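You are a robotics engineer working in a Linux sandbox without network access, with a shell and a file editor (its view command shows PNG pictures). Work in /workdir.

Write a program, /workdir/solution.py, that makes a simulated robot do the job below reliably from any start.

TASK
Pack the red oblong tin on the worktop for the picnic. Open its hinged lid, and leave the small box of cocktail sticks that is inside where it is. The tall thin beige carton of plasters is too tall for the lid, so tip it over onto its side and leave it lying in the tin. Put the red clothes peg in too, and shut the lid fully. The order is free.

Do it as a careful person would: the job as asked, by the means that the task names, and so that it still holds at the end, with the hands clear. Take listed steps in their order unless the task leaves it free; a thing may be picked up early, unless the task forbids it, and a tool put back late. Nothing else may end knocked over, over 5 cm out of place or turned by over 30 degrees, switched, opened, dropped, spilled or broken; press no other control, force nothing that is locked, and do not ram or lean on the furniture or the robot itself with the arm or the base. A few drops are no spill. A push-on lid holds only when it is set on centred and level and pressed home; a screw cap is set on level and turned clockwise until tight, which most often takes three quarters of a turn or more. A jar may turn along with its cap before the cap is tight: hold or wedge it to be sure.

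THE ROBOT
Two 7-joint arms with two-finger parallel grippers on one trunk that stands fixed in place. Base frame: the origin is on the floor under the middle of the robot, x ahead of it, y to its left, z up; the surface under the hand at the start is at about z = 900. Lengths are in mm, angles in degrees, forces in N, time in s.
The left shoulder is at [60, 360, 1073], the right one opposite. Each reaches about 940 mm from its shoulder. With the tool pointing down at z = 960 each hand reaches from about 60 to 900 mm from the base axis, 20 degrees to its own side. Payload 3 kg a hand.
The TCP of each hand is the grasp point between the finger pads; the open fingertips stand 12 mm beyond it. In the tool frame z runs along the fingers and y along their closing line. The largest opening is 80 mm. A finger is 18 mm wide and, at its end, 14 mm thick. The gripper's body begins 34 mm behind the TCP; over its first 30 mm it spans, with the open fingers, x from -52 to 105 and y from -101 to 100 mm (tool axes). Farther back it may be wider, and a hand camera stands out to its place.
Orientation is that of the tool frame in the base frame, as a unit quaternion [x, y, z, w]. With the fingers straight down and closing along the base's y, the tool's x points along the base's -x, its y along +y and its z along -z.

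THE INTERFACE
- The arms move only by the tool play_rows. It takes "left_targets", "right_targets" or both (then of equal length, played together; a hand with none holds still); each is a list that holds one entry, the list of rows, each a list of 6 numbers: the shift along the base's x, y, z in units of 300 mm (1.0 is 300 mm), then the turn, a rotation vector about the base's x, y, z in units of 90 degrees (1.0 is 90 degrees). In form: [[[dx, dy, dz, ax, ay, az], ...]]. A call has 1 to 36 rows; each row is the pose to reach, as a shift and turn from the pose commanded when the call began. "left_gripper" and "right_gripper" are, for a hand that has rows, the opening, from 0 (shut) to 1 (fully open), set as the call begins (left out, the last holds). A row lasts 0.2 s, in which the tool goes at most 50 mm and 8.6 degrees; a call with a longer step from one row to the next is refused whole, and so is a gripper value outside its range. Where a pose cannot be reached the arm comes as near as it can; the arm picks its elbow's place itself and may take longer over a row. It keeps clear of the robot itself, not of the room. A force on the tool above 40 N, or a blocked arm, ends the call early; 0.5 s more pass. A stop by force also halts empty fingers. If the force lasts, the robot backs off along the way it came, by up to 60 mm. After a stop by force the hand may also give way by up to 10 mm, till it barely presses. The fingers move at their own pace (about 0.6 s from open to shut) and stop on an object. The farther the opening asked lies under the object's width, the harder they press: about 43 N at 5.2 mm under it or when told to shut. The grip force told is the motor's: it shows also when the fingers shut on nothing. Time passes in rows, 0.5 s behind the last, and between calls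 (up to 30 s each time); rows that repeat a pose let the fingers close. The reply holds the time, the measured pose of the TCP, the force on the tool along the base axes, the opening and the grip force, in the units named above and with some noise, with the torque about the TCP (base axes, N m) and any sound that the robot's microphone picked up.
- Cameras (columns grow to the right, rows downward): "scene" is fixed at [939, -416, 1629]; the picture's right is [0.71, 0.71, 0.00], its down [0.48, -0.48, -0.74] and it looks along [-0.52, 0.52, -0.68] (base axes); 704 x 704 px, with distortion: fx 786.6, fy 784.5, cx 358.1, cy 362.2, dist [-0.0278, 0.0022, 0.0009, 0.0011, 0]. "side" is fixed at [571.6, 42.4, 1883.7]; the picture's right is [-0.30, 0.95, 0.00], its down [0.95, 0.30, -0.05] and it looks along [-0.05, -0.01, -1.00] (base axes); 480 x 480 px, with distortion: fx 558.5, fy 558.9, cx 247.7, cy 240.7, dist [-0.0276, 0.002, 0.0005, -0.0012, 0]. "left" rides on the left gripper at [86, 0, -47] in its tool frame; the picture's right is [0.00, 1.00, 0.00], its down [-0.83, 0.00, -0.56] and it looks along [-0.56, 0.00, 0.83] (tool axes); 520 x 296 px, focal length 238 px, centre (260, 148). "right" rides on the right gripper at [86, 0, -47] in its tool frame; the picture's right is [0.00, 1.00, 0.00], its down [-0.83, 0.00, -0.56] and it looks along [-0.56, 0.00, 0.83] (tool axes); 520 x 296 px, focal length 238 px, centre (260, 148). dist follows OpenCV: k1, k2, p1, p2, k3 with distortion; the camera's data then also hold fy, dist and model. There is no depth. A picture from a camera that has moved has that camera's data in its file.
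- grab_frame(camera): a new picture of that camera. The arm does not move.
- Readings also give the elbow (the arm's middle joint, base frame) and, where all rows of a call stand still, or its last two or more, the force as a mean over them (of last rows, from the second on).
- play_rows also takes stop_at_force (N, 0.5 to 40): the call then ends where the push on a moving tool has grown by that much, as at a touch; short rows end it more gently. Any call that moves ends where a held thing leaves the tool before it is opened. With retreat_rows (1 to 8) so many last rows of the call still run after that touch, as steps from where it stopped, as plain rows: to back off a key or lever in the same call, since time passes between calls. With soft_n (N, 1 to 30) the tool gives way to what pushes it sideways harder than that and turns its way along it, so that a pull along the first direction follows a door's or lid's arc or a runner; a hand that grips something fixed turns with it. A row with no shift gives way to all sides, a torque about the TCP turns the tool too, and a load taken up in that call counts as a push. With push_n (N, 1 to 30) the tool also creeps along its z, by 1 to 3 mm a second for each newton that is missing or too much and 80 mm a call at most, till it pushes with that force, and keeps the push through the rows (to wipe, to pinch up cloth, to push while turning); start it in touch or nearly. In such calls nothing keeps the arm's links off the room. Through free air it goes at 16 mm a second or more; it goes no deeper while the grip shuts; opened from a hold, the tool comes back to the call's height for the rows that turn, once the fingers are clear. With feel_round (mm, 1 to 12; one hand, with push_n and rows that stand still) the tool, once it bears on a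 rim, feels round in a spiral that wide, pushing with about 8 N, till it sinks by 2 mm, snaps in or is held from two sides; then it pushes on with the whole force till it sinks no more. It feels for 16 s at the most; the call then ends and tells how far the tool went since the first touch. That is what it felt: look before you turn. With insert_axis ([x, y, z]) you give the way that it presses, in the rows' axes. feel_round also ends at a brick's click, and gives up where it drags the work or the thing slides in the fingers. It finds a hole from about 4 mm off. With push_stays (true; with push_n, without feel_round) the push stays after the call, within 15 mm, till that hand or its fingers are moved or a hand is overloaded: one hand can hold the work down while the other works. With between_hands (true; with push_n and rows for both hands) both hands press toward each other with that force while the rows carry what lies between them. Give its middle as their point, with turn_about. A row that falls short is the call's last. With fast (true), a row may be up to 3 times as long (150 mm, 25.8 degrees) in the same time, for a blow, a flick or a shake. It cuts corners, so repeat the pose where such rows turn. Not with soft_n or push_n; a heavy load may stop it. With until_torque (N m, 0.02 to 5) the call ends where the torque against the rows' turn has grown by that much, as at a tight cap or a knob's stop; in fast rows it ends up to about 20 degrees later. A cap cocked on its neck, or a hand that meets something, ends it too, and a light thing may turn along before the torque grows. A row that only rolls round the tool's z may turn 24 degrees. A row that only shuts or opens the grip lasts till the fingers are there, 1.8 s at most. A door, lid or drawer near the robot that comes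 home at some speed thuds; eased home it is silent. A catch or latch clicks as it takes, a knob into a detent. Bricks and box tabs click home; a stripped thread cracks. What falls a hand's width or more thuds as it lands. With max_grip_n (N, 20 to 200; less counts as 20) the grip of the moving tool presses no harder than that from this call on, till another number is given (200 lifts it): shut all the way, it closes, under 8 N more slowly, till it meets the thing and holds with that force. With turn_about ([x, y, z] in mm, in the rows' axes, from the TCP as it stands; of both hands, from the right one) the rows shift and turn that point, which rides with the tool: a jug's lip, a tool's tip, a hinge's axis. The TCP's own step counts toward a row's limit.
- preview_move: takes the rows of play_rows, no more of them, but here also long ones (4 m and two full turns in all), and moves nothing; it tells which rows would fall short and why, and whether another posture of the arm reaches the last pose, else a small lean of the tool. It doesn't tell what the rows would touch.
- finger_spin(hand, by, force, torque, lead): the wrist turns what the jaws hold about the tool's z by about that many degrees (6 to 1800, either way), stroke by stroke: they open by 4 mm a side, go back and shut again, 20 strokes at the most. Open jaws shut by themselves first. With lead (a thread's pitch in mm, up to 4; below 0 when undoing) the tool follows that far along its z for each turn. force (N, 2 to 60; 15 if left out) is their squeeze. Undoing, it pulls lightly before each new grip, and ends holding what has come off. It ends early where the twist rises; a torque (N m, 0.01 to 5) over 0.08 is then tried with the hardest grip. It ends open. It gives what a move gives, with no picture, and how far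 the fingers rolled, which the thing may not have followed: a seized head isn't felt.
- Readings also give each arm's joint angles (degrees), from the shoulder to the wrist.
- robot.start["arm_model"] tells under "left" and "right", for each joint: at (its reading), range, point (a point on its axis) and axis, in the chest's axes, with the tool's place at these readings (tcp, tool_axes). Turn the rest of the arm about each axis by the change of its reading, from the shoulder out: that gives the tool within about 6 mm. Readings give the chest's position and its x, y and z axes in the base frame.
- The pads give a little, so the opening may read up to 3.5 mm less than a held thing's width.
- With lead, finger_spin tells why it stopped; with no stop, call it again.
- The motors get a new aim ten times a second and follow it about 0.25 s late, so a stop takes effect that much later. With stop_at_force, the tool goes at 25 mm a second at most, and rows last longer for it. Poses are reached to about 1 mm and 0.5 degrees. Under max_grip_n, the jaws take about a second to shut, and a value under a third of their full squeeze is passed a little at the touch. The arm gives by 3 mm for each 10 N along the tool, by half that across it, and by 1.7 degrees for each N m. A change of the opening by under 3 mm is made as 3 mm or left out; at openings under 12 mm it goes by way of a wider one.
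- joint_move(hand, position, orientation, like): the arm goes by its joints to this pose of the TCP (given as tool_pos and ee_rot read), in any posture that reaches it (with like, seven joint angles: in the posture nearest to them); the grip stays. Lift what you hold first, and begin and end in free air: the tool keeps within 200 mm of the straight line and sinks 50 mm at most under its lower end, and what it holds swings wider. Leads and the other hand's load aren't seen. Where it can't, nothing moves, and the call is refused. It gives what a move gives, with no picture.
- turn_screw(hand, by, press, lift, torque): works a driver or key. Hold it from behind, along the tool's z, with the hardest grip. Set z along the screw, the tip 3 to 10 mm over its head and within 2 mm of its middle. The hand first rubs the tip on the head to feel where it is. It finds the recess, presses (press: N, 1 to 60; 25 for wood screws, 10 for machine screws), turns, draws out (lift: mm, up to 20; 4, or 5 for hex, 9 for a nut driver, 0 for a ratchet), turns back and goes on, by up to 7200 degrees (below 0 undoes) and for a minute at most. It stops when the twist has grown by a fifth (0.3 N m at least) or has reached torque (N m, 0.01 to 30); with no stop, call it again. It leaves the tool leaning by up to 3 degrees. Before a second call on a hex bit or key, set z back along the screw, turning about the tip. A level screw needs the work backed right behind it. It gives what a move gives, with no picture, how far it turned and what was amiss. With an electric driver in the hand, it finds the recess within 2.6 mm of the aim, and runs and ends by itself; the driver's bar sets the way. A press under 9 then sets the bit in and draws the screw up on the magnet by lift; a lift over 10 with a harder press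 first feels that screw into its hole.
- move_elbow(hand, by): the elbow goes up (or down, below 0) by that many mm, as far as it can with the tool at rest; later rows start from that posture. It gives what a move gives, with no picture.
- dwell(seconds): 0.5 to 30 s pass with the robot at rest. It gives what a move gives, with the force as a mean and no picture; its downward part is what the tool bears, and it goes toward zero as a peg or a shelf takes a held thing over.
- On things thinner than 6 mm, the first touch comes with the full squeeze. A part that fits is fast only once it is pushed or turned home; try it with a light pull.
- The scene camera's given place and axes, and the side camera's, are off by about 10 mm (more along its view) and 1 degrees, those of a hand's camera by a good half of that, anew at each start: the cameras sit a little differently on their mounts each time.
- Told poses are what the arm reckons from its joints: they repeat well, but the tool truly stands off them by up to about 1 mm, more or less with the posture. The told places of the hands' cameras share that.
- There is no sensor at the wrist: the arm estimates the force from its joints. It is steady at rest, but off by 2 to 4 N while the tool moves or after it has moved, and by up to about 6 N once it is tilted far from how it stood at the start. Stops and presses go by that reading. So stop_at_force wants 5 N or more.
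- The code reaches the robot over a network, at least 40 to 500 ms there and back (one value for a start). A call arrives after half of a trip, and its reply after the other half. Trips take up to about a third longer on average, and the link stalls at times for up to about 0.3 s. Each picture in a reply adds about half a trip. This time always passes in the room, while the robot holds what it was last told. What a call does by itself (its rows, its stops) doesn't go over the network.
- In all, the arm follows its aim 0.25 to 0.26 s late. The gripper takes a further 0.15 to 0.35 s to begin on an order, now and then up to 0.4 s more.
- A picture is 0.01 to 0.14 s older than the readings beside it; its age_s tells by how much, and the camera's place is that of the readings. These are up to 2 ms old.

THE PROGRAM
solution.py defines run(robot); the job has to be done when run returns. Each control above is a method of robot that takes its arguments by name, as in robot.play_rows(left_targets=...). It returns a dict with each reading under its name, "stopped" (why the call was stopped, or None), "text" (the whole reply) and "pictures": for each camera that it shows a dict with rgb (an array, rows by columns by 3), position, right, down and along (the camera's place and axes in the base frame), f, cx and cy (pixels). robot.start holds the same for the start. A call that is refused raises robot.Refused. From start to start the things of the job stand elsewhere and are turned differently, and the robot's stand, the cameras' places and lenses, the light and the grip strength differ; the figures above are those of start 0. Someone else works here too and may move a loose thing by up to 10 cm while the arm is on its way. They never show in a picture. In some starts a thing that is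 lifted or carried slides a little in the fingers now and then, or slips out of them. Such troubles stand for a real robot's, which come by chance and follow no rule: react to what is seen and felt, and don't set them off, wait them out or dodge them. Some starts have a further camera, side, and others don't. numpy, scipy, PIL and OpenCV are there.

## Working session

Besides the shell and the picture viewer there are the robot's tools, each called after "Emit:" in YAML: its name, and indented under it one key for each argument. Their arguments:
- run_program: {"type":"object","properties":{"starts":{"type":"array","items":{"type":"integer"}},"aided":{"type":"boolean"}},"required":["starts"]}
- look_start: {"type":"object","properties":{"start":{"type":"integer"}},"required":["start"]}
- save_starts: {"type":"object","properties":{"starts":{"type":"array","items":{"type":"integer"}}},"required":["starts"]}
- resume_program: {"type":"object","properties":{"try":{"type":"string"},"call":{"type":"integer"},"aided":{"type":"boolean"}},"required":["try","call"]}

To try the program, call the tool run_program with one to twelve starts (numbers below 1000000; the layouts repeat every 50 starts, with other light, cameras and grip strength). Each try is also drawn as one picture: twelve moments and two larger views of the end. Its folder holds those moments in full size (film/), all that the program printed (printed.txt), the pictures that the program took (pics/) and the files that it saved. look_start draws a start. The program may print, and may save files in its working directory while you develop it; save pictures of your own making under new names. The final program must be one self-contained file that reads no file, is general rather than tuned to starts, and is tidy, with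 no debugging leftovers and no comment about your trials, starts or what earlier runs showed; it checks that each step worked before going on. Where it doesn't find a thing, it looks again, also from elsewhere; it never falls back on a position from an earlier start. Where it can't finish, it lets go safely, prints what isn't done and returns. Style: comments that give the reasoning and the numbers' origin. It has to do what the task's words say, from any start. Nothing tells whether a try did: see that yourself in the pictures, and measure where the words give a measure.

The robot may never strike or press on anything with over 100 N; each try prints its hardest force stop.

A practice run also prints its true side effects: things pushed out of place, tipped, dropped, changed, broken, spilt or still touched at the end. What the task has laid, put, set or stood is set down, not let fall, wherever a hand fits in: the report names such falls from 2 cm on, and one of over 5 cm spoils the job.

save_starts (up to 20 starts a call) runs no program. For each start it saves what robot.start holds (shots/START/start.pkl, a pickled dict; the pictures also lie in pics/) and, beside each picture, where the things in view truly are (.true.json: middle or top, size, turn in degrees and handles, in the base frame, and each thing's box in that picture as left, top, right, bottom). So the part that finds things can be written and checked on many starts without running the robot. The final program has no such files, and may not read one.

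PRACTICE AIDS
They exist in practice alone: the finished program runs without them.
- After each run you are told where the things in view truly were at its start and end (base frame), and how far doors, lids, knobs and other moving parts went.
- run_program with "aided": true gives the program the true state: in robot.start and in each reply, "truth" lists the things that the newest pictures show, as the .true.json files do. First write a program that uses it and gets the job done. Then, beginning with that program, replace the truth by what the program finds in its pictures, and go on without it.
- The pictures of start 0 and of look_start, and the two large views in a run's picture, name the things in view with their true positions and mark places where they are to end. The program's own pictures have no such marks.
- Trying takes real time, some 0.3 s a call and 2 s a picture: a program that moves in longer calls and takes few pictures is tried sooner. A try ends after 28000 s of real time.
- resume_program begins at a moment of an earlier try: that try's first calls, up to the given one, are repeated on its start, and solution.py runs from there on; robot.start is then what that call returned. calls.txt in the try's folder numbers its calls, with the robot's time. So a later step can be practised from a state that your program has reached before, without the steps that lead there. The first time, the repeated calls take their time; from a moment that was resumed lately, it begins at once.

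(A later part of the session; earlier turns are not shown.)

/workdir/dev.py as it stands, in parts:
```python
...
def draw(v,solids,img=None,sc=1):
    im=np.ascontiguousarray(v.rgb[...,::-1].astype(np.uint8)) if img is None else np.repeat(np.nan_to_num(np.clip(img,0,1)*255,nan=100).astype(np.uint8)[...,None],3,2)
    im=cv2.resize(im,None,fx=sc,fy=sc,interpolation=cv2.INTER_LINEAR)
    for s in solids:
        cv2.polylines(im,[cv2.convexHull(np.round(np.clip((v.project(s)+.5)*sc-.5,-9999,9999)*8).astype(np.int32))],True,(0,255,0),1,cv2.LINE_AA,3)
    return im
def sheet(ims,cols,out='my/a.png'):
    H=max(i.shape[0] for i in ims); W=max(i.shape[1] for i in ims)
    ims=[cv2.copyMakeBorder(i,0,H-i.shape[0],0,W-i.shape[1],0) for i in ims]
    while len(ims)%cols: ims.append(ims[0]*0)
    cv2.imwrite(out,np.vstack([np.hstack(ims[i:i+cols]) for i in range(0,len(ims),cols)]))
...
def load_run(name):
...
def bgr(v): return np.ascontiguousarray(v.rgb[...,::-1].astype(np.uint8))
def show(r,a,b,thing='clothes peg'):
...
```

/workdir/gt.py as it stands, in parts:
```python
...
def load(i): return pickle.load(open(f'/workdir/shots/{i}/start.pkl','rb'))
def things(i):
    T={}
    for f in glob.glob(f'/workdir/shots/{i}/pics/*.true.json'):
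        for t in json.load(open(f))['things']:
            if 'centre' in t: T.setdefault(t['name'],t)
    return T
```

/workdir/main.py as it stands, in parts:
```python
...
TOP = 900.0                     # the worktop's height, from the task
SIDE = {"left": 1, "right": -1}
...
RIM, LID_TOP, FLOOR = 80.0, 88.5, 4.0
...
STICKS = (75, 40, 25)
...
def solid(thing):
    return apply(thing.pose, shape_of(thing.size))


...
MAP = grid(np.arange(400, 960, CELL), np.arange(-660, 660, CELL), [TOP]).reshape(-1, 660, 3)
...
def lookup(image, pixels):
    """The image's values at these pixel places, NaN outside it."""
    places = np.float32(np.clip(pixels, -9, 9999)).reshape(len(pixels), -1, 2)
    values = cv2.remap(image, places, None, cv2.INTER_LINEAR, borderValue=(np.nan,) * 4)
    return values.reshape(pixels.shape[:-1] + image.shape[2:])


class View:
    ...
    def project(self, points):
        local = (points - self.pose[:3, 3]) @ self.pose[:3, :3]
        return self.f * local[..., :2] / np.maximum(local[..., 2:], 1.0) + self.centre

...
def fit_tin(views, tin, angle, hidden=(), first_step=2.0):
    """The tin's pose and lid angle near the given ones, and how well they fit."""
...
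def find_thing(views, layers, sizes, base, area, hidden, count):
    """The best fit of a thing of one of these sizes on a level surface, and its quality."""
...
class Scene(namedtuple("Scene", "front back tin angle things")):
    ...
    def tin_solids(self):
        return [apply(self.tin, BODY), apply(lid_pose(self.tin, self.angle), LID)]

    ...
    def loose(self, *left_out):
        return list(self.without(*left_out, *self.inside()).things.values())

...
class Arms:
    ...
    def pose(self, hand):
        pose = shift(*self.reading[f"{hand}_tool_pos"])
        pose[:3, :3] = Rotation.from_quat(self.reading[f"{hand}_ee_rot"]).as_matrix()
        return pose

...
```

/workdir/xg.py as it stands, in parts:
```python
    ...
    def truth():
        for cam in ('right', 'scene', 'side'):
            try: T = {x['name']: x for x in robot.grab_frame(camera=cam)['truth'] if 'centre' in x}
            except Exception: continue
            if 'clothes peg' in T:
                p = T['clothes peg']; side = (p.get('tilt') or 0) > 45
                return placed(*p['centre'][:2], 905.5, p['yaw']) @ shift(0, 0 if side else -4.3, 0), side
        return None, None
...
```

```bash
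cd /workdir && cat > t41.py <<'EOF'
from dev import *
out=[]
for r in sorted(glob.glob('runs/01[789]_start*')+glob.glob('runs/02[1-46-9]_start*')):
    name=r[5:]
    V,C=load_run(name)
    sc=next((v.scene for v in V if v.scene is not None),None)
    if sc is None: continue
    strip=MAP[(MAP[:,0,0]>sc.front+10)&(MAP[:,0,0]<sc.back-10)][::4,::4]
    for h in SIDE:
        vs=[v for v in V[:8] if v.hand==h]
        col=np.concatenate([lookup(v.rgb,v.project(strip)).reshape(-1,3) for v in vs])
        col=col[np.isfinite(col).all(1)]
        m=np.median(col,0)
        out.append((name,h,*m))
pickle.dump(out,open('my/cast.pkl','wb'))
a=np.array([o[2:] for o in out])
rg=np.log(a[:,0]/a[:,1]); gb=np.log(a[:,1]/a[:,2])
print(len(a)); 
for n,x in (('g',a[:,1]),('r/g',rg),('g/b',gb)): print(n,np.percentile(x,[0,2,10,50,90,98,100]).round(3))
gl=(a[:,1]-a[:,0]+0.2*(a[:,1]-a[:,2]))/(a.sum(1)+20)/0.035
print('green layer of worktop',np.percentile(gl,[0,2,10,50,90,98,100]))
for i in np.argsort(-gl)[:8]: print(out[i][:2],a[i],gl[i].round(2))
for i in np.argsort(gl)[:4]: print(out[i][:2],a[i],gl[i].round(2))
EOF
time python3 t41.py
```

```text
212
g [ 84.86 103.46 108.78 122.1  142.2  152.9  177.19]
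r/g [-0.1   0.09  0.11  0.17  0.22  0.26  0.28]
g/b [0.17 0.24 0.26 0.31 0.35 0.38 0.39]
green layer of worktop [-2.39 -2.1  -1.7  -1.17 -0.66 -0.41  1.29]
('027_start225', 'left') [115.43 128.25 108.25] 1.29
('026_start214', 'right') [120.21 112.19  86.38] -0.24
('026_start210', 'right') [135.98 126.67  97.44] -0.26
('017_start37', 'right') [139.95 129.82 101.29] -0.32
('026_start215', 'right') [119.5  109.98  84.6 ] -0.38
('017_start37', 'left') [144.62 131.62 102.02] -0.51
('021_start155', 'right') [167.84 152.42 116.09] -0.51
('023_start178', 'right') [159.05 144.63 112.52] -0.52
('019_start86', 'left') [154.69 116.72  83.77] -2.39
('027_start220', 'left') [144.75 110.11  78.93] -2.29
('023_start174', 'left') [134.56 103.14  73.45] -2.2
('026_start211', 'left') [168.66 129.83  89.05] -2.15
real	0m6.372s
user	0m3.388s
sys	0m2.415s
```

```bash
cd /workdir && cat > t42.py <<'EOF'
from dev import *
for name in ['027_start225','027_start220']:
    V,C=load_run(name)
    sc=next((v.scene for v in V if v.scene is not None),None)
    strip=MAP[(MAP[:,0,0]>sc.front+10)&(MAP[:,0,0]<sc.back-10)][::4,::4]
    for i,v in enumerate(V[:26]):
        col=lookup(v.rgb,v.project(strip)).reshape(-1,3); col=col[np.isfinite(col).all(1)]
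        m=np.median(col,0); print(name,i,v.hand,m.round(0),np.log(m[0]/m[1]).round(2),np.log(m[1]/m[2]).round(2),len(col), np.median(v.rgb.reshape(-1,3),0))
V,C=load_run('027_start225')
sheet([bgr(v) for v in V[:8]],2)
EOF
python3 t42.py
```

```text
027_start225 0 left [115. 129. 107.] -0.11 0.18 2820 [114. 121.  99.]
027_start225 1 left [110. 123. 103.] -0.11 0.17 3009 [113. 125. 105.]
027_start225 2 left [145. 167. 147.] -0.14 0.13 3230 [111. 120. 107.]
027_start225 3 left [107. 116.  97.] -0.08 0.18 3310 [105. 112.  92.]
027_start225 4 right [166. 142. 105.] 0.16 0.31 2819 [160. 132.  97.]
027_start225 5 right [168. 143. 105.] 0.16 0.31 2954 [160. 136. 100.]
027_start225 6 right [147. 121.  88.] 0.19 0.32 3276 [131. 101.  72.]
027_start225 7 right [147. 124.  92.] 0.17 0.3 3299 [138. 113.  82.]
027_start225 8 left [111. 125. 104.] -0.12 0.18 2077 [104. 117. 100.]
027_start225 9 left [114. 128. 108.] -0.12 0.17 1973 [ 96. 112.  97.]
027_start225 10 left [112. 127. 108.] -0.13 0.17 1989 [103. 119. 104.]
027_start225 11 left [109.  68.  61.] 0.47 0.11 2239 [124. 137. 118.]
027_start225 12 left [100.  99.  83.] 0.01 0.18 2127 [122. 137. 120.]
027_start225 13 right [207. 183. 149.] 0.12 0.21 829 [193. 168. 132.]
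027_start225 14 right [193. 172. 140.] 0.11 0.21 508 [128. 111.  86.]
027_start225 15 right [162. 138. 101.] 0.16 0.31 2652 [157. 130.  96.]
027_start225 16 right [163. 139. 102.] 0.16 0.31 2785 [154. 131.  96.]
027_start225 17 right [148. 123.  90.] 0.18 0.32 3272 [134. 103.  75.]
027_start225 18 right [163. 139. 103.] 0.16 0.3 3300 [154. 126.  93.]
027_start225 19 left [111. 125. 104.] -0.11 0.18 2670 [110.  119.   97.5]
027_start225 20 left [106. 119.  99.] -0.12 0.18 2833 [108. 120. 101.]
027_start225 21 left [144. 165. 145.] -0.14 0.13 3230 [111. 121. 109.]
027_start225 22 left [104. 112.  94.] -0.08 0.18 3284 [102. 108.  89.]
027_start225 23 right [174. 152. 120.] 0.13 0.24 817 [162. 141. 107.]
027_start225 24 right [188. 167. 138.] 0.12 0.2 471 [131. 112.  85.]
027_start225 25 right [179. 158. 127.] 0.13 0.22 512 [148. 128.  99.]
027_start220 0 left [140. 104.  73.] 0.3 0.35 2883 [145. 105.  73.]
027_start220 1 left [129.  96.  67.] 0.3 0.35 3016 [133. 101.  73.]
027_start220 2 left [187. 153. 116.] 0.2 0.28 3308 [145. 108.  82.]
027_start220 3 left [141. 104.  74.] 0.31 0.35 3400 [141. 104.  72.]
027_start220 4 right [135. 121.  92.] 0.11 0.27 2908 [131. 114.  85.]
027_start220 5 right [129. 116.  88.] 0.11 0.28 2989 [123. 109.  83.]
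027_start220 6 right [125. 110.  83.] 0.13 0.29 3187 [113.  92.  69.]
027_start220 7 right [119. 107.  81.] 0.11 0.27 3260 [112.  97.  72.]
027_start220 8 left [129. 100.  70.] 0.25 0.35 1455 [136. 105.  74.]
027_start220 9 left [119.  91.  63.] 0.27 0.38 1130 [125.  96.  67.]
027_start220 10 left [118.  91.  62.] 0.26 0.37 1235 [125.  96.  67.]
027_start220 11 left [146. 111.  79.] 0.27 0.34 2718 [148. 110.  77.]
027_start220 12 left [135. 102.  73.] 0.27 0.34 2841 [141. 108.  78.]
027_start220 13 left [174. 142. 107.] 0.2 0.28 3340 [137. 103.  79.]
027_start220 14 left [147. 110.  78.] 0.29 0.34 3388 [145. 107.  74.]
027_start220 15 right [127. 114.  87.] 0.11 0.27 2740 [124. 108.  82.]
027_start220 16 right [132. 118.  90.] 0.11 0.28 2827 [127. 113.  85.]
027_start220 17 right [116. 101.  76.] 0.13 0.28 3170 [106.  87.  65.]
027_start220 18 right [133. 119.  91.] 0.11 0.26 3257 [126. 109.  83.]
027_start220 19 right [120. 106.  80.] 0.13 0.28 3846 [125. 110.  83.]
027_start220 20 left [154. 123.  90.] 0.22 0.32 1348 [156. 126.  92.]
027_start220 21 left [164. 129.  94.] 0.24 0.32 543 [171. 135.  99.]
027_start220 22 left [166. 131.  95.] 0.23 0.33 788 [174. 138. 101.]
027_start220 23 left [122.  94.  68.] 0.26 0.33 753 [129.  99.  71.]
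027_start220 24 left [150. 119.  87.] 0.23 0.31 1082 [151. 120.  89.]
027_start220 25 left [167. 137. 104.] 0.2 0.28 952 [164. 134. 100.]
```

View /workdir/my/a.png

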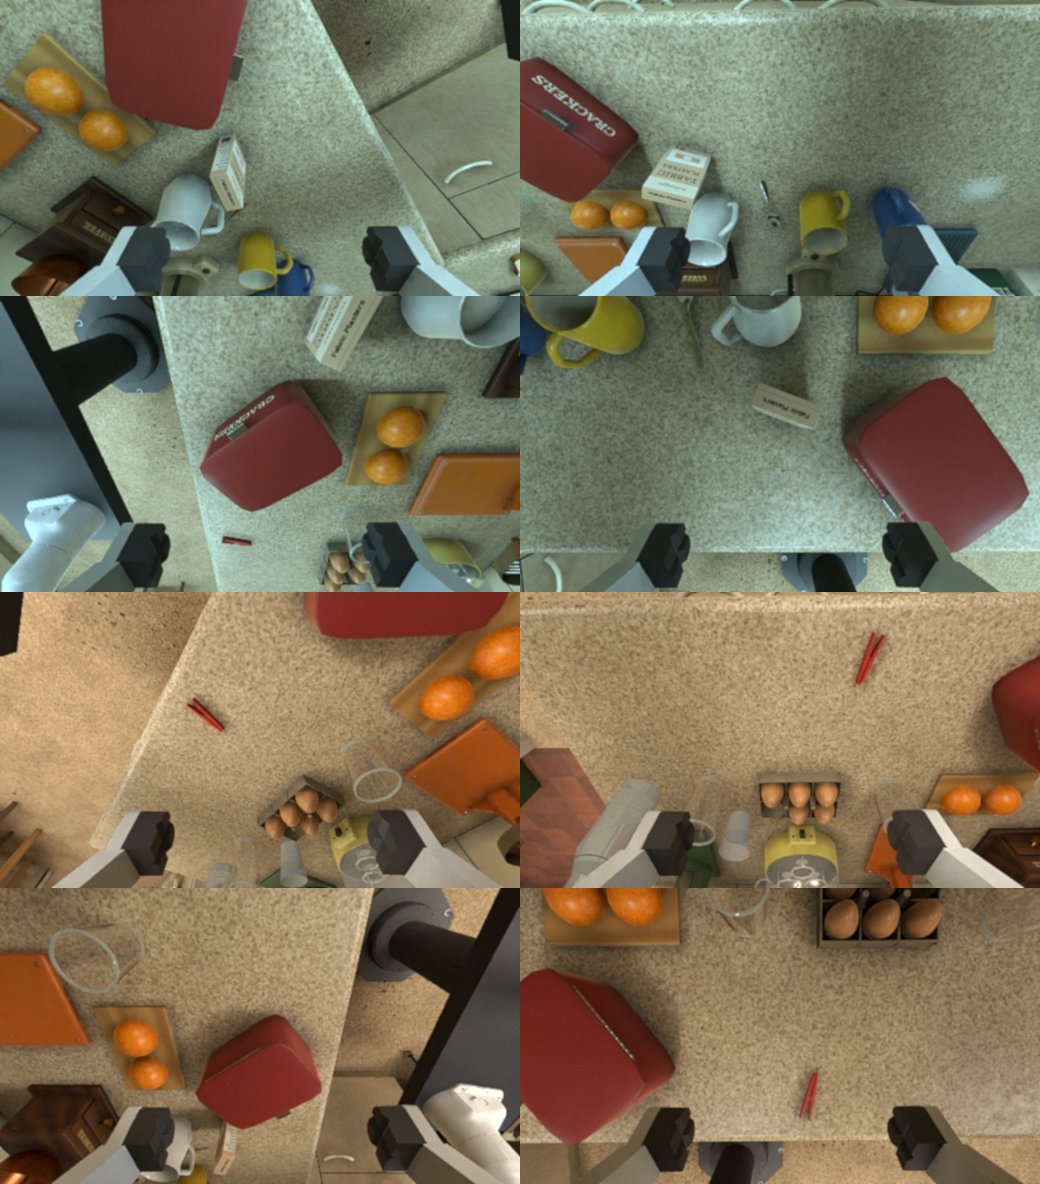

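```bash
cd /workdir && cat > t43.py <<'EOF'
from dev import *
import collections
WORKTOP=np.array([145,122,90.])
def gains_of(V,sc,bright):
    strip=MAP[(MAP[:,0,0]>sc.front)&(MAP[:,0,0]<sc.back)][::4,::4]
    G={}
    for h in SIDE:
        m=np.nanmedian([lookup(v.rgb,v.project(strip)) for v in V[:8] if v.hand==h],(0,1,2))
        g=WORKTOP/m
        G[h]=np.float32(g if bright else g/g[1])
    return G
runs=sorted(glob.glob('runs/01[789]_start*')+glob.glob('runs/02[1-46-9]_start*'))
part=int(sys.argv[1])
res=[]
for r in runs[part::2]:
    name=r[5:]
    V,C=load_run(name)
    sc=next((v.scene for v in V if v.scene is not None),None)
    ins=[(i,v) for i,v in enumerate(V) if 'look_inside' in v.where]
    if not ins: continue
    i,v=ins[0]
    tn=[k for k in v.truth if 'stick' in k.lower()]
    if not tn: print(name,'no sticks truth',list(v.truth)[:30]); continue
    t=v.truth[tn[0]]
    raw=v.rgb.copy(); row=[]
    for mode in (None,False,True):
        v.rgb=raw if mode is None else raw*gains_of(V,sc,mode)[v.hand]
        tin,ang,qt=fit_tin([v],v.scene.tin,v.scene.angle,[*map(solid,v.scene.loose())],4.0)
        th,q=find_thing([v],green_layers,[STICKS],TOP+FLOOR,(tin,(110,160)),[],4)
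        e=np.hypot(*(th.pose[:2,3]-t['centre'][:2])) if th else 99
        row.append((qt,q,e))
    res.append((name,row))
pickle.dump(res,open(f'my/bal{part}.pkl','wb'))
EOF
(python3 t43.py 0 & python3 t43.py 1; wait); python3 - <<'EOF'
import pickle,numpy as np
np.set_printoptions(precision=2,suppress=True,linewidth=200)
R=pickle.load(open('/workdir/my/bal0.pkl','rb'))+pickle.load(open('/workdir/my/bal1.pkl','rb'))
A=np.array([r[1] for r in R]); print(A.shape)
for m in range(3):
    print('mode',m,'tin q',np.percentile(A[:,m,0],[0,5,50,95]),'sticks q',np.percentile(A[:,m,1],[0,2,5,10,50,95]),'err',np.percentile(A[:,m,2],[50,90,98,100]))
for i in np.argsort(A[:,:,1].min(1))[:8]: print(R[i][0],A[i].ravel())
EOF
```

```text
(104, 3, 3)
mode 0 tin q [0.5  0.53 0.62 0.7 ] sticks q [0.39 0.52 0.59 0.63 0.76 0.88] err [  1.08   2.46   3.93 147.02]
mode 1 tin q [0.51 0.54 0.62 0.7 ] sticks q [0.53 0.62 0.64 0.65 0.79 0.88] err [1.06 2.38 3.25 3.96]
mode 2 tin q [0.51 0.54 0.62 0.7 ] sticks q [0.54 0.62 0.64 0.65 0.8  0.88] err [1.07 2.38 3.25 3.96]
027_start225 [  0.53   0.39 147.02   0.57   0.87   0.1    0.57   0.87   0.1 ]
027_start228 [0.67 0.52 3.48 0.66 0.53 0.52 0.67 0.54 0.52]
022_start162 [0.64 0.52 1.9  0.63 0.65 1.58 0.64 0.65 1.58]
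023_start175 [0.66 0.56 1.38 0.66 0.62 1.38 0.66 0.62 1.38]
026_start215 [0.51 0.59 0.55 0.53 0.75 0.37 0.54 0.75 0.38]
017_start5 [0.6  0.59 2.51 0.6  0.64 2.51 0.6  0.64 2.51]
024_start203 [0.59 0.61 1.52 0.6  0.59 1.69 0.59 0.59 1.52]
027_start222 [0.59 0.59 1.64 0.59 0.76 1.87 0.59 0.77 1.87]
```

```bash
cd /workdir && cut -c1-210 runs/027_start223/log.txt | sed -n 1,140p
```

```text
   36 v7 tin (673.0 104.9 900.0|125.0 p-0.0) 0.00 0.68
   36 v7 carton (529.1 367.3 955.0|74.6 p-0.0)h110 0.61
   36 v7 peg (719.9 -252.6 905.5|41.5 p-0.0)h11 0.77
   36 v7 lettering [0.02 0.29]
   72 v7 move carton left (666.0 -80.0 935.0|45.0 p-90.0) 0.00 (637.7 -108.3 955.0|45.0 p-45.0)
   77 v8 carton (525.6 368.1 955.0|68.8 p-0.0)h110 0.88 (497.5 430.4 955.0|152.5 p-0.0)h110 0.61
   87 v9 width 24.40 25
   88 v10 width 24.40 25
  100 v11 width 24.40 25
  102 v11 put short 0.44 None
  109 v12 carton (675.2 -70.8 935.0|44.7 p-0.0)h70 0.84 (652.1 -93.7 935.0|44.7 p-0.0)h70 0.66
  117 v12 move peg right (711.0 -240.0 905.5|-45.0 p-0.0) 16.00 (695.4 -224.4 915.6|135.0 p20.0)
  121 v13 peg (720.9 -251.6 905.5|41.5 p-0.0)h11 0.71 (718.3 -253.6 905.5|41.0 p-0.0)h11 0.60
  130 v14 width 11.20 12
  132 v15 width 11.20 12
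  140 v16 width 11.20 12
  142 v16 put short 1.36 None
  149 v17 peg (710.8 -238.0 905.5|-44.6 p-0.0)h11 0.68 (709.0 -236.2 905.5|-45.0 p-0.0)h11 0.60
  156 v17 lid left -5.00 0.00
  162 v18 tin (671.0 104.9 900.0|-55.0 p-0.0) 0.00 0.57
  177 v18 lid short 0.31 28.10 None
  182 v18 lid left -5.00 0.00
  183 v19 tin (676.0 102.4 900.0|-55.0 p-0.0) 71.90 0.58
  193 v19 push None
  198 v20 tin (676.0 102.4 900.0|-55.0 p-0.0) 103.40 0.68
  198 v20 inside sticks (727.8 138.5 916.5|124.4 p-0.0)h25 0.90 (0.1 63.1 16.5|179.5 p-0.0)
  209 v20 move peg right (680.1 80.8 928.2|-55.0 p33.0) 0 (669.2 96.5 952.1|-55.0 p7.0)
  214 v21 peg (710.0 -237.0 905.5|-44.6 p-0.0)h11 0.76 (710.1 -237.1 905.5|-44.6 p-0.0)h11 0.76
  214 v21 call 91 STOP {}
  224 v21 MISHAP the fingers met something on their way to the peg
  263 v29 tin (675.0 102.2 900.0|-54.9 p-0.0) 103.40 0.61
  296 v30 tin (675.5 102.2 900.0|-55.2 p-0.0) 102.80 0.67
  296 v30 inside carton (610.8 124.5 939.0|34.4 p-0.0)h70 0.24 (-55.3 -40.4 39.0|89.6 p-0.0)
  296 v30 inside peg (645.8 21.2 909.5|-57.0 p-0.0)h11 0.08 (49.6 -70.6 9.5|-1.8 p-0.0)
  296 v30 carton (675.5 -70.9 935.0|44.5 p-0.0)h70 0.64
  296 v30 peg (634.6 -239.6 905.5|-17.4 p-0.0)h11 0.75
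  325 v30 move peg right (621.0 -240.0 905.5|135.0 p-0.0) 3.00 (625.2 -244.2 913.2|-45.0 p0.0)
  329 v31 peg (635.1 -239.8 905.5|-17.4 p-0.0)h11 0.76 (635.0 -239.8 905.5|-17.4 p-0.0)h11 0.77
  338 v32 width 12.50 12
  340 v33 width 12.50 12
  351 v34 width 12.50 12
  353 v34 put short 0.66 None
  360 v35 peg (621.0 -239.5 905.5|135.4 p-0.0)h11 0.68 (621.1 -239.6 905.5|135.4 p-0.0)h11 0.68
  360 v35 move peg right (679.6 80.6 928.2|-55.2 p33.0) 0 (668.7 96.3 952.1|-55.2 p7.0)
  375 v36 peg (621.5 -240.0 905.5|135.4 p-0.0)h11 0.77 (621.5 -240.0 905.5|135.4 p-0.0)h11 0.77
  384 v37 width 10.60 10
  386 v38 width 10.60 10
  399 v39 width 10.60 10
  399 v39 tin (673.5 103.7 900.0|-55.2 p-0.0) 99.20 0.47
  405 v39 put short 0.95 None
  415 v40 tin (675.5 102.7 900.0|-54.9 p-0.0) 102.80 0.67
  415 v40 inside peg (675.6 80.8 909.5|-50.5 p-0.0)h11 0.71 (17.9 -12.6 9.5|4.4 p-0.0)
  415 v40 move carton right (636.3 75.1 939.0|139.1 p-0.0) 18.00 (663.5 51.5 952.0|-40.9 p0.0)
  422 v41 carton (675.5 -70.6 935.0|44.5 p-0.0)h70 0.80 (675.4 -70.5 935.0|44.7 p-0.0)h70 0.80
  431 v42 width 24.40 25
  432 v43 width 24.40 25
  442 v44 width 24.40 25
  442 v44 tin (674.5 102.2 900.0|-55.8 p-0.0) 102.20 0.50
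  442 v44 call 176 STOP {}
  446 v44 put short 42.73 STOP
  451 v45 width 24.40 25
  460 v46 width 24.40 25
  460 v46 call 185 STOP {}
  463 v46 put short 4.72 STOP
  469 v46 MISHAP the carton met something on its way down
  505 v54 tin (673.3 102.2 900.0|-56.4 p-0.0) 103.55 0.58
  539 v55 tin (673.8 102.2 900.0|-56.4 p-0.0) 102.65 0.68
  539 v55 inside carton (621.3 133.2 939.0|33.8 p-0.0)h70 0.21 (-54.9 -26.6 39.0|90.2 p-0.0)
  539 v55 carton (687.2 -57.9 935.0|44.2 p-0.0)h70 0.63
  553 v55 move carton right (633.9 75.7 939.0|137.6 p-0.0) 18.00 (660.4 51.4 952.0|-42.4 p0.0)
  558 v56 carton (688.0 -57.4 935.0|44.5 p-0.0)h70 0.78 (688.0 -57.2 935.0|44.7 p-0.0)h70 0.78
  567 v57 width 24.40 25
  569 v58 width 24.40 25
  578 v59 width 24.40 25
  578 v59 tin (671.8 102.7 900.0|-56.4 p-0.0) 96.95 0.48
  578 v59 call 227 STOP {}
  582 v59 put short 42.52 STOP
  587 v60 width 24.40 25
  597 v61 width 24.40 25
  597 v61 call 236 STOP {}
  599 v61 put short 4.51 STOP
  606 v61 MISHAP the carton met something on its way down
  641 v69 tin (670.9 101.7 900.0|-57.7 p-0.0) 103.55 0.58
  674 v70 tin (671.4 101.2 900.0|-57.7 p-0.0) 103.25 0.69
  674 v70 inside carton (615.2 131.3 939.0|32.0 p-0.0)h70 0.18 (-55.5 -31.5 39.0|89.8 p-0.0)
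  674 v70 carton (695.0 -50.3 935.0|44.0 p-0.0)h70 0.63
  689 v70 move carton right (630.8 75.6 939.0|136.2 p-0.0) 18.00 (656.8 50.7 952.0|-43.8 p0.0)
  694 v71 carton (695.3 -49.6 935.0|44.2 p-0.0)h70 0.78 (685.3 -59.5 935.0|44.5 p-0.0)h70 0.55
  703 v72 width 24.40 25
  705 v73 width 24.40 25
  714 v74 width 24.40 25
  714 v74 tin (670.4 101.7 900.0|-58.6 p-0.0) 103.85 0.50
  714 v74 call 277 STOP {}
  718 v74 put short 41.92 STOP
  724 v75 width 24.40 25
  733 v76 width 24.40 25
  733 v76 call 286 STOP {}
  735 v76 put short 4.18 STOP
  742 v76 MISHAP the carton met something on its way down
  779 v84 tin (667.6 101.2 900.0|-59.5 p-0.0) 103.55 0.61
  809 v85 tin (668.1 101.2 900.0|-59.8 p-0.0) 102.95 0.68
  809 v85 inside carton (615.9 134.9 939.0|30.3 p-0.0)h70 0.19 (-55.3 -28.3 39.0|90.1 p-0.0)
  809 v85 carton (704.0 -40.0 935.0|44.0 p-0.0)h70 0.63
  820 v85 move carton right (626.6 77.1 939.0|134.2 p-0.0) 18.00 (651.7 51.3 955.0|-45.9 p0.0)
  826 v86 carton (704.0 -40.3 935.0|44.0 p-0.0)h70 0.79 (680.6 -62.6 935.0|43.7 p-0.0)h70 0.57
  835 v87 width 24.40 25
  836 v88 width 24.40 25
  846 v89 width 23.80 25
  846 v89 tin (661.6 116.2 900.0|-64.7 p-0.0) 94.55 0.07
  849 v90 width 23.80 25
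  856 v90 call 332 STOP {'stops so far': '1, the hardest at 40 N'}
  860 v90 call 334 STOP {'stops so far': '1, the hardest at 40 N'}
  867 v90 MISHAP the tin isn't where it was
  904 v98 tin (626.8 165.8 900.0|-88.3 p-0.0) 103.10 0.62
  930 v99 tin (627.2 165.8 900.0|-88.3 p-0.0) 103.10 0.64
  930 v99 inside carton (705.0 149.2 916.5|91.0 p-0.0)h25 0.29 (18.7 77.2 16.5|179.4 p-0.0)
  930 v99 carton (696.9 -46.8 955.0|43.4 p-0.0)h110 0.63
  930 v99 move carton left (666.0 0.0 935.0|61.1 p90.0) 5.00 (666.0 40.0 955.0|90.0 p30.0)
  938 v100 carton (696.7 -47.1 955.0|44.2 p-0.0)h110 0.79 (696.8 -47.0 955.0|44.2 p-0.0)h110 0.79
  946 v101 width 24.40 25
  948 v102 width 24.40 25
  958 v103 width 24.40 25
  960 v103 put short 0.85 None
  966 v104 carton (666.0 0.0 935.0|90.0 p-0.0)h70 0.00 None 0.00
  966 v104 MISHAP the carton isn't where it was
 1009 v112 tin (626.5 165.8 900.0|-88.3 p-0.0) 103.40 0.60
 1042 v113 tin (627.5 165.8 900.0|-88.3 p-0.0) 103.40 0.65
 1042 v113 inside carton (544.8 177.0 939.0|90.0 p-0.0)h70 0.42 (-13.6 -82.4 39.0|178.3 p-0.0)
 1042 v113 carton (666.0 1.0 935.0|90.8 p-0.0)h70 0.73
 1042 v113 move carton right (651.5 166.4 939.0|91.7 p-0.0) 10.00 (651.5 166.4 959.0|-88.3 p20.0)
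 1060 v114 carton (666.2 1.5 935.0|90.5 p-0.0)h70 0.70 (627.8 -21.8 935.0|159.8 p-0.0)h70 0.49
 1069 v115 width 24.40 25
 1071 v116 width 24.40 25
 1077 v117 width 24.40 25
 1077 v117 tin (626.5 168.8 900.0|-86.8 p-0.0) 106.40 0.58
 1083 v117 put short 0.52 None
 1094 v118 tin (627.0 166.2 900.0|-88.3 p-0.0) 103.40 0.66
 1094 v118 inside carton (648.2 155.0 959.0|97.4 p-0.0)h110 0.57 (11.9 20.9 59.0|-174.3 p-0.0)
 1094 v118 move carton right (666.0 0.0 935.0|83.6 p90.0) 10.00 (650.7 37.0 955.0|-67.5 p-15.0)
 1105 v119 carton (648.2 155.0 959.0|97.4 p-0.0)h110 0.00 (713.5 115.1 959.0|131.6 p-0.0)h110 0.32
```

```bash
cd /workdir && cut -c1-230 runs/027_start222/log.txt | sed -n 1,70p
```

```text
   34 v7 tin (652.9 -20.9 900.0|-122.1 p-0.0) 0.00 0.58
   34 v7 carton (628.0 131.3 955.0|111.7 p-0.0)h110 0.64
   34 v7 peg (758.3 -444.2 905.5|114.9 p-0.0)h11 0.66
   34 v7 lettering [0.24 0.04]
   69 v7 move carton left (701.0 200.0 935.0|45.0 p-90.0) 5.00 (672.7 171.7 955.0|45.0 p-30.0)
   73 v8 carton (632.0 131.8 955.0|117.4 p-0.0)h110 0.56 (624.3 131.6 955.0|105.8 p-0.0)h110 0.54
   82 v9 width 24.30 25
   84 v10 width 24.30 25
   94 v11 width 24.30 25
   96 v11 put short 1.06 None
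  102 v12 carton (700.0 200.8 935.0|45.3 p-0.0)h70 0.61 (689.4 190.3 935.0|45.0 p-0.0)h70 0.52
  112 v12 move peg right (671.0 -200.0 905.5|135.0 p-0.0) 30.00 (675.2 -204.2 913.2|135.0 p-0.0)
  116 v13 peg (756.8 -442.7 905.5|114.9 p-0.0)h11 0.77 (756.9 -442.6 905.5|115.2 p-0.0)h11 0.77
  125 v14 width 11.70 12
  127 v15 width 11.70 12
  132 v16 width 11.70 12
  134 v16 put short 1.05 None
  134 v16 call 59 STOP {'stops so far': '1, the hardest at 40 N'}
  141 v17 peg (666.0 -194.8 905.5|133.8 p-0.0)h11 0.72 (665.9 -194.7 905.5|133.8 p-0.0)h11 0.72
  150 v17 lid left -5.00 0.00
  155 v18 tin (652.4 -16.9 900.0|-121.5 p-0.0) 0.00 0.48
  170 v18 lid short 0.76 27.90 None
  175 v18 lid left -5.00 0.00
  177 v19 tin (648.4 -22.4 900.0|-121.2 p-0.0) 74.60 0.46
  186 v19 push None
  190 v20 tin (648.4 -22.9 900.0|-121.8 p-0.0) 102.80 0.59
  190 v20 inside sticks (701.6 -56.5 916.5|56.9 p-0.0)h25 0.59 (0.5 62.9 16.5|178.7 p-0.0)
  195 v20 move peg right (659.5 -39.2 928.2|-121.8 p33.0) 0 (669.6 -23.0 952.1|-121.8 p7.0)
  202 v21 peg (665.8 -194.2 905.5|134.2 p-0.0)h11 0.73 (665.8 -194.3 905.5|134.2 p-0.0)h11 0.73
  210 v22 width 10.20 10
  212 v23 width 10.20 10
  221 v24 width 10.20 10
  221 v24 tin (648.4 -24.4 900.0|-121.5 p-0.0) 101.00 0.58
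  227 v24 put short 1.12 None
  238 v25 tin (646.4 -23.9 900.0|-121.8 p-0.0) 102.80 0.62
  238 v25 inside peg (656.5 -33.5 909.5|-116.1 p-0.0)h11 0.68 (2.9 13.6 9.5|5.7 p-0.0)
  272 v25 move carton left (615.8 -4.9 939.0|-121.8 p-0.0) 0.00 (615.8 -4.9 952.0|-121.8 p-0.0)
  280 v26 carton (700.5 201.0 935.0|45.3 p-0.0)h70 0.61 (702.7 203.4 935.0|45.0 p-0.0)h70 0.55
  289 v27 width 24.30 25
  291 v28 width 24.30 25
  312 v29 width 24.30 25
  312 v29 tin (648.4 -23.9 900.0|-121.5 p-0.0) 101.00 0.50
  317 v29 put short 0.73 None
  326 v30 tin (649.4 -23.9 900.0|-121.8 p-0.0) 98.60 0.53
  326 v30 inside carton (614.9 -3.7 939.0|60.3 p-0.0)h70 0.71 (1.1 -40.0 39.0|-177.9 p-0.0)
  332 v30 lid left 25.00 0.00
  337 v31 tin (648.4 -24.9 900.0|-121.8 p-0.0) 105.20 0.49
  348 v31 call 141  {'heard': 'click', 'stops so far': '1, the hardest at 40 N'}
  353 v31 shut short 0.82 None
  353 v31 call 142 STOP {'stops so far': '1, the hardest at 40 N'}
  354 v31 gape 0.72 [0.70 1.70 2.90] STOP
  360 v31 cpu 194.75
```

```bash
cd /workdir && cat > x6.py <<'EOF'
from dev import *
show('027_start222',52,64)
V,C=load_run('027_start222')
print(C[58][2]['text'][:900]); print(C[58][1])
show('027_start223',86,95)
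V2,C2=load_run('027_start223')
ims=[draw(V[i],[]) for i in (15,16,17)]+[draw(V2[21],[solid(V2[21].scene.things['peg'])]),draw(V2[104],V2[104].scene.tin_solids()+[solid(V2[104].scene.things['carton'])]),draw(V2[118],[])]
sheet(ims,2)
EOF
python3 x6.py
```

```text
027_start222
  52 r 4 stop t 126.6 [758.8, -448.2, 933.4] F [-2.5, -0.8, -1.5] w 11.7  
  53 look v15 [([744.0, -449.0, 925.0], 168.0, 0)]
  54 r 2 t 127.7 [758.9, -447.4, 978.1] F [-1.1, 0.2, -0.5] w 11.7  
  55 r 11 t 130.7 [674.9, -205.0, 978.8] F [-1.2, -0.3, -1.1] w 11.7  
  56 r 2 t 131.6 [675.0, -203.6, 938.7] F [-1.6, -0.5, -1.4] w 11.7  
  57 look v16 [([662.0, -196.0, 930.0], 134.0, 0)]
  58 r 6 stop t 133.5 [675.5, -204.9, 913.5] F [-1.7, -0.4, 1.2] w 11.7  
  59 r 8 max_ 0.905 t 134.7 [675.2, -204.7, 913.0] F [0.8, 0.6, 1.2] w 48.6 row 1 (right hand): the force on the tool passed  
  60 r 8 max_ 0.905 t 137.2 [674.6, -204.9, 913.0] F [-1.0, 0.0, 1.0] w 72.3  
  61 r 15 stop t 140.8 [675.2, -204.8, 983.1] F [-1.4, 0.9, -1.7] w 72.3  
  62 look v17 [([662.0, -197.0, 905.0], 134.0, 0)]
  63 r 3 t 146.9 [674.8, -204.9, 1075.4] F [-1.3, -1.0, -1.7] w 72.3  
  64 r 14 1.0 t 150.4 [420.6, -499.7, 1249.3] F [-1.8, 0.2, 0.2] w 80.1  
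time_s: 134.7
left_tool_pos: [419.5, 499.6, 1249.8]
left_ee_rot: [0.384, 0.923, 0.0, 0.002]
left_contact_force: [1.0, 2.2, 1.7]
left_mean force: [0.83, 1.7, 1.76]
left_wrist_torque: [-0.27, 0.03, 0.04]
left_width: 80.1
left_grip_force: 0.1
left_joint angles: [18.3, -36.1, -27.7, 121.9, -15.9, 90.6, -50.1]
left_elbow: [-49.0, 435.9, 1370.9]
right_tool_pos: [675.2, -204.7, 913.0]
right_ee_rot: [0.384, 0.923, 0.001, -0.001]
right_contact_force: [0.8, 0.6, 1.2]
right_mean force: [-2.08, -0.38, 1.98]
right_wrist_torque: [-0.06, 0.04, -0.13]
right_width: 48.6
right_grip_force: 1.6
right_joint angles: [0.0, 26.3, 15.3, 107.7, -8.8, 47.2, 65.1]
right_elbow: [271.1, -338.1, 1321.1]
right joints allow a turn about the tool's z of: [60.0, -300.0]
chest position: [0.2, -0.0, 1073.1]
chest axes: [[1.0, 0.0, -0.0001], [0.0, 1.0, 0.0], [0.0001, 0.0, 1.0]]
stops so far: 1, the hardest at 40 N
stopped in
{'right_targets': [[[0.0, 0.0, 0.0, 0.0, 0.0, 0.0], [0.0, 0.0, 0.0, 0.0, 0.0, 0.0], [0.0, 0.0, 0.0, 0.0, 0.0, 0.0], [0.0, 0.0, 0.0, 0.0, 0.0, 0.0], [0.0, 0.0, 0.0, 0.0, 0.0, 0.0], [0.0, 0.0, 0.0, 0.0, 0.0, 0.0], [0.0, 0.0, 0.0, 0.0, 0.0, 0.0], [0.0, 0.0, 0.0, 0.0, 0.0, 0.0]]], 'max_grip_n': 20, 'right_gripper': np.float64(0.905)}
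027_start223
  86 l 1 1.0 t 208.9 [420.2, 499.5, 1249.2] F [-0.5, 0.7, -0.5] w 79.5  
  88 r 13 0.45 t 212.4 [668.6, -196.3, 1076.0] F [0.3, -0.1, 0.2] w 35.0  
  89 r 3 0.45 t 213.7 [668.5, -196.0, 977.4] F [0.3, -0.2, 1.8] w 35.0  
  90 look v21 [([713.0, -235.0, 905.0], -45.0, 0)]
  91 r 14 stop t 217.7 [686.9, -214.2, 921.2] F [-0.4, -1.3, 1.1] w 35.0 row 14 (right hand): the force on the tool change 
  92 r 8 max_ 0.45 t 220.0 [686.9, -214.2, 921.5] F [-0.3, -1.3, 1.2] w 35.0  
  93 r 15 stop t 223.7 [664.8, -193.1, 984.5] F [-0.2, -0.8, -1.8] w 35.0  
  94 r 3 t 225.0 [664.8, -192.9, 1075.1] F [-0.9, -1.3, -1.0] w 35.0  
  95 r 20 1.0 t 229.7 [612.6, -169.3, 1162.8] F [-0.1, -1.2, -1.6] w 79.9  
```

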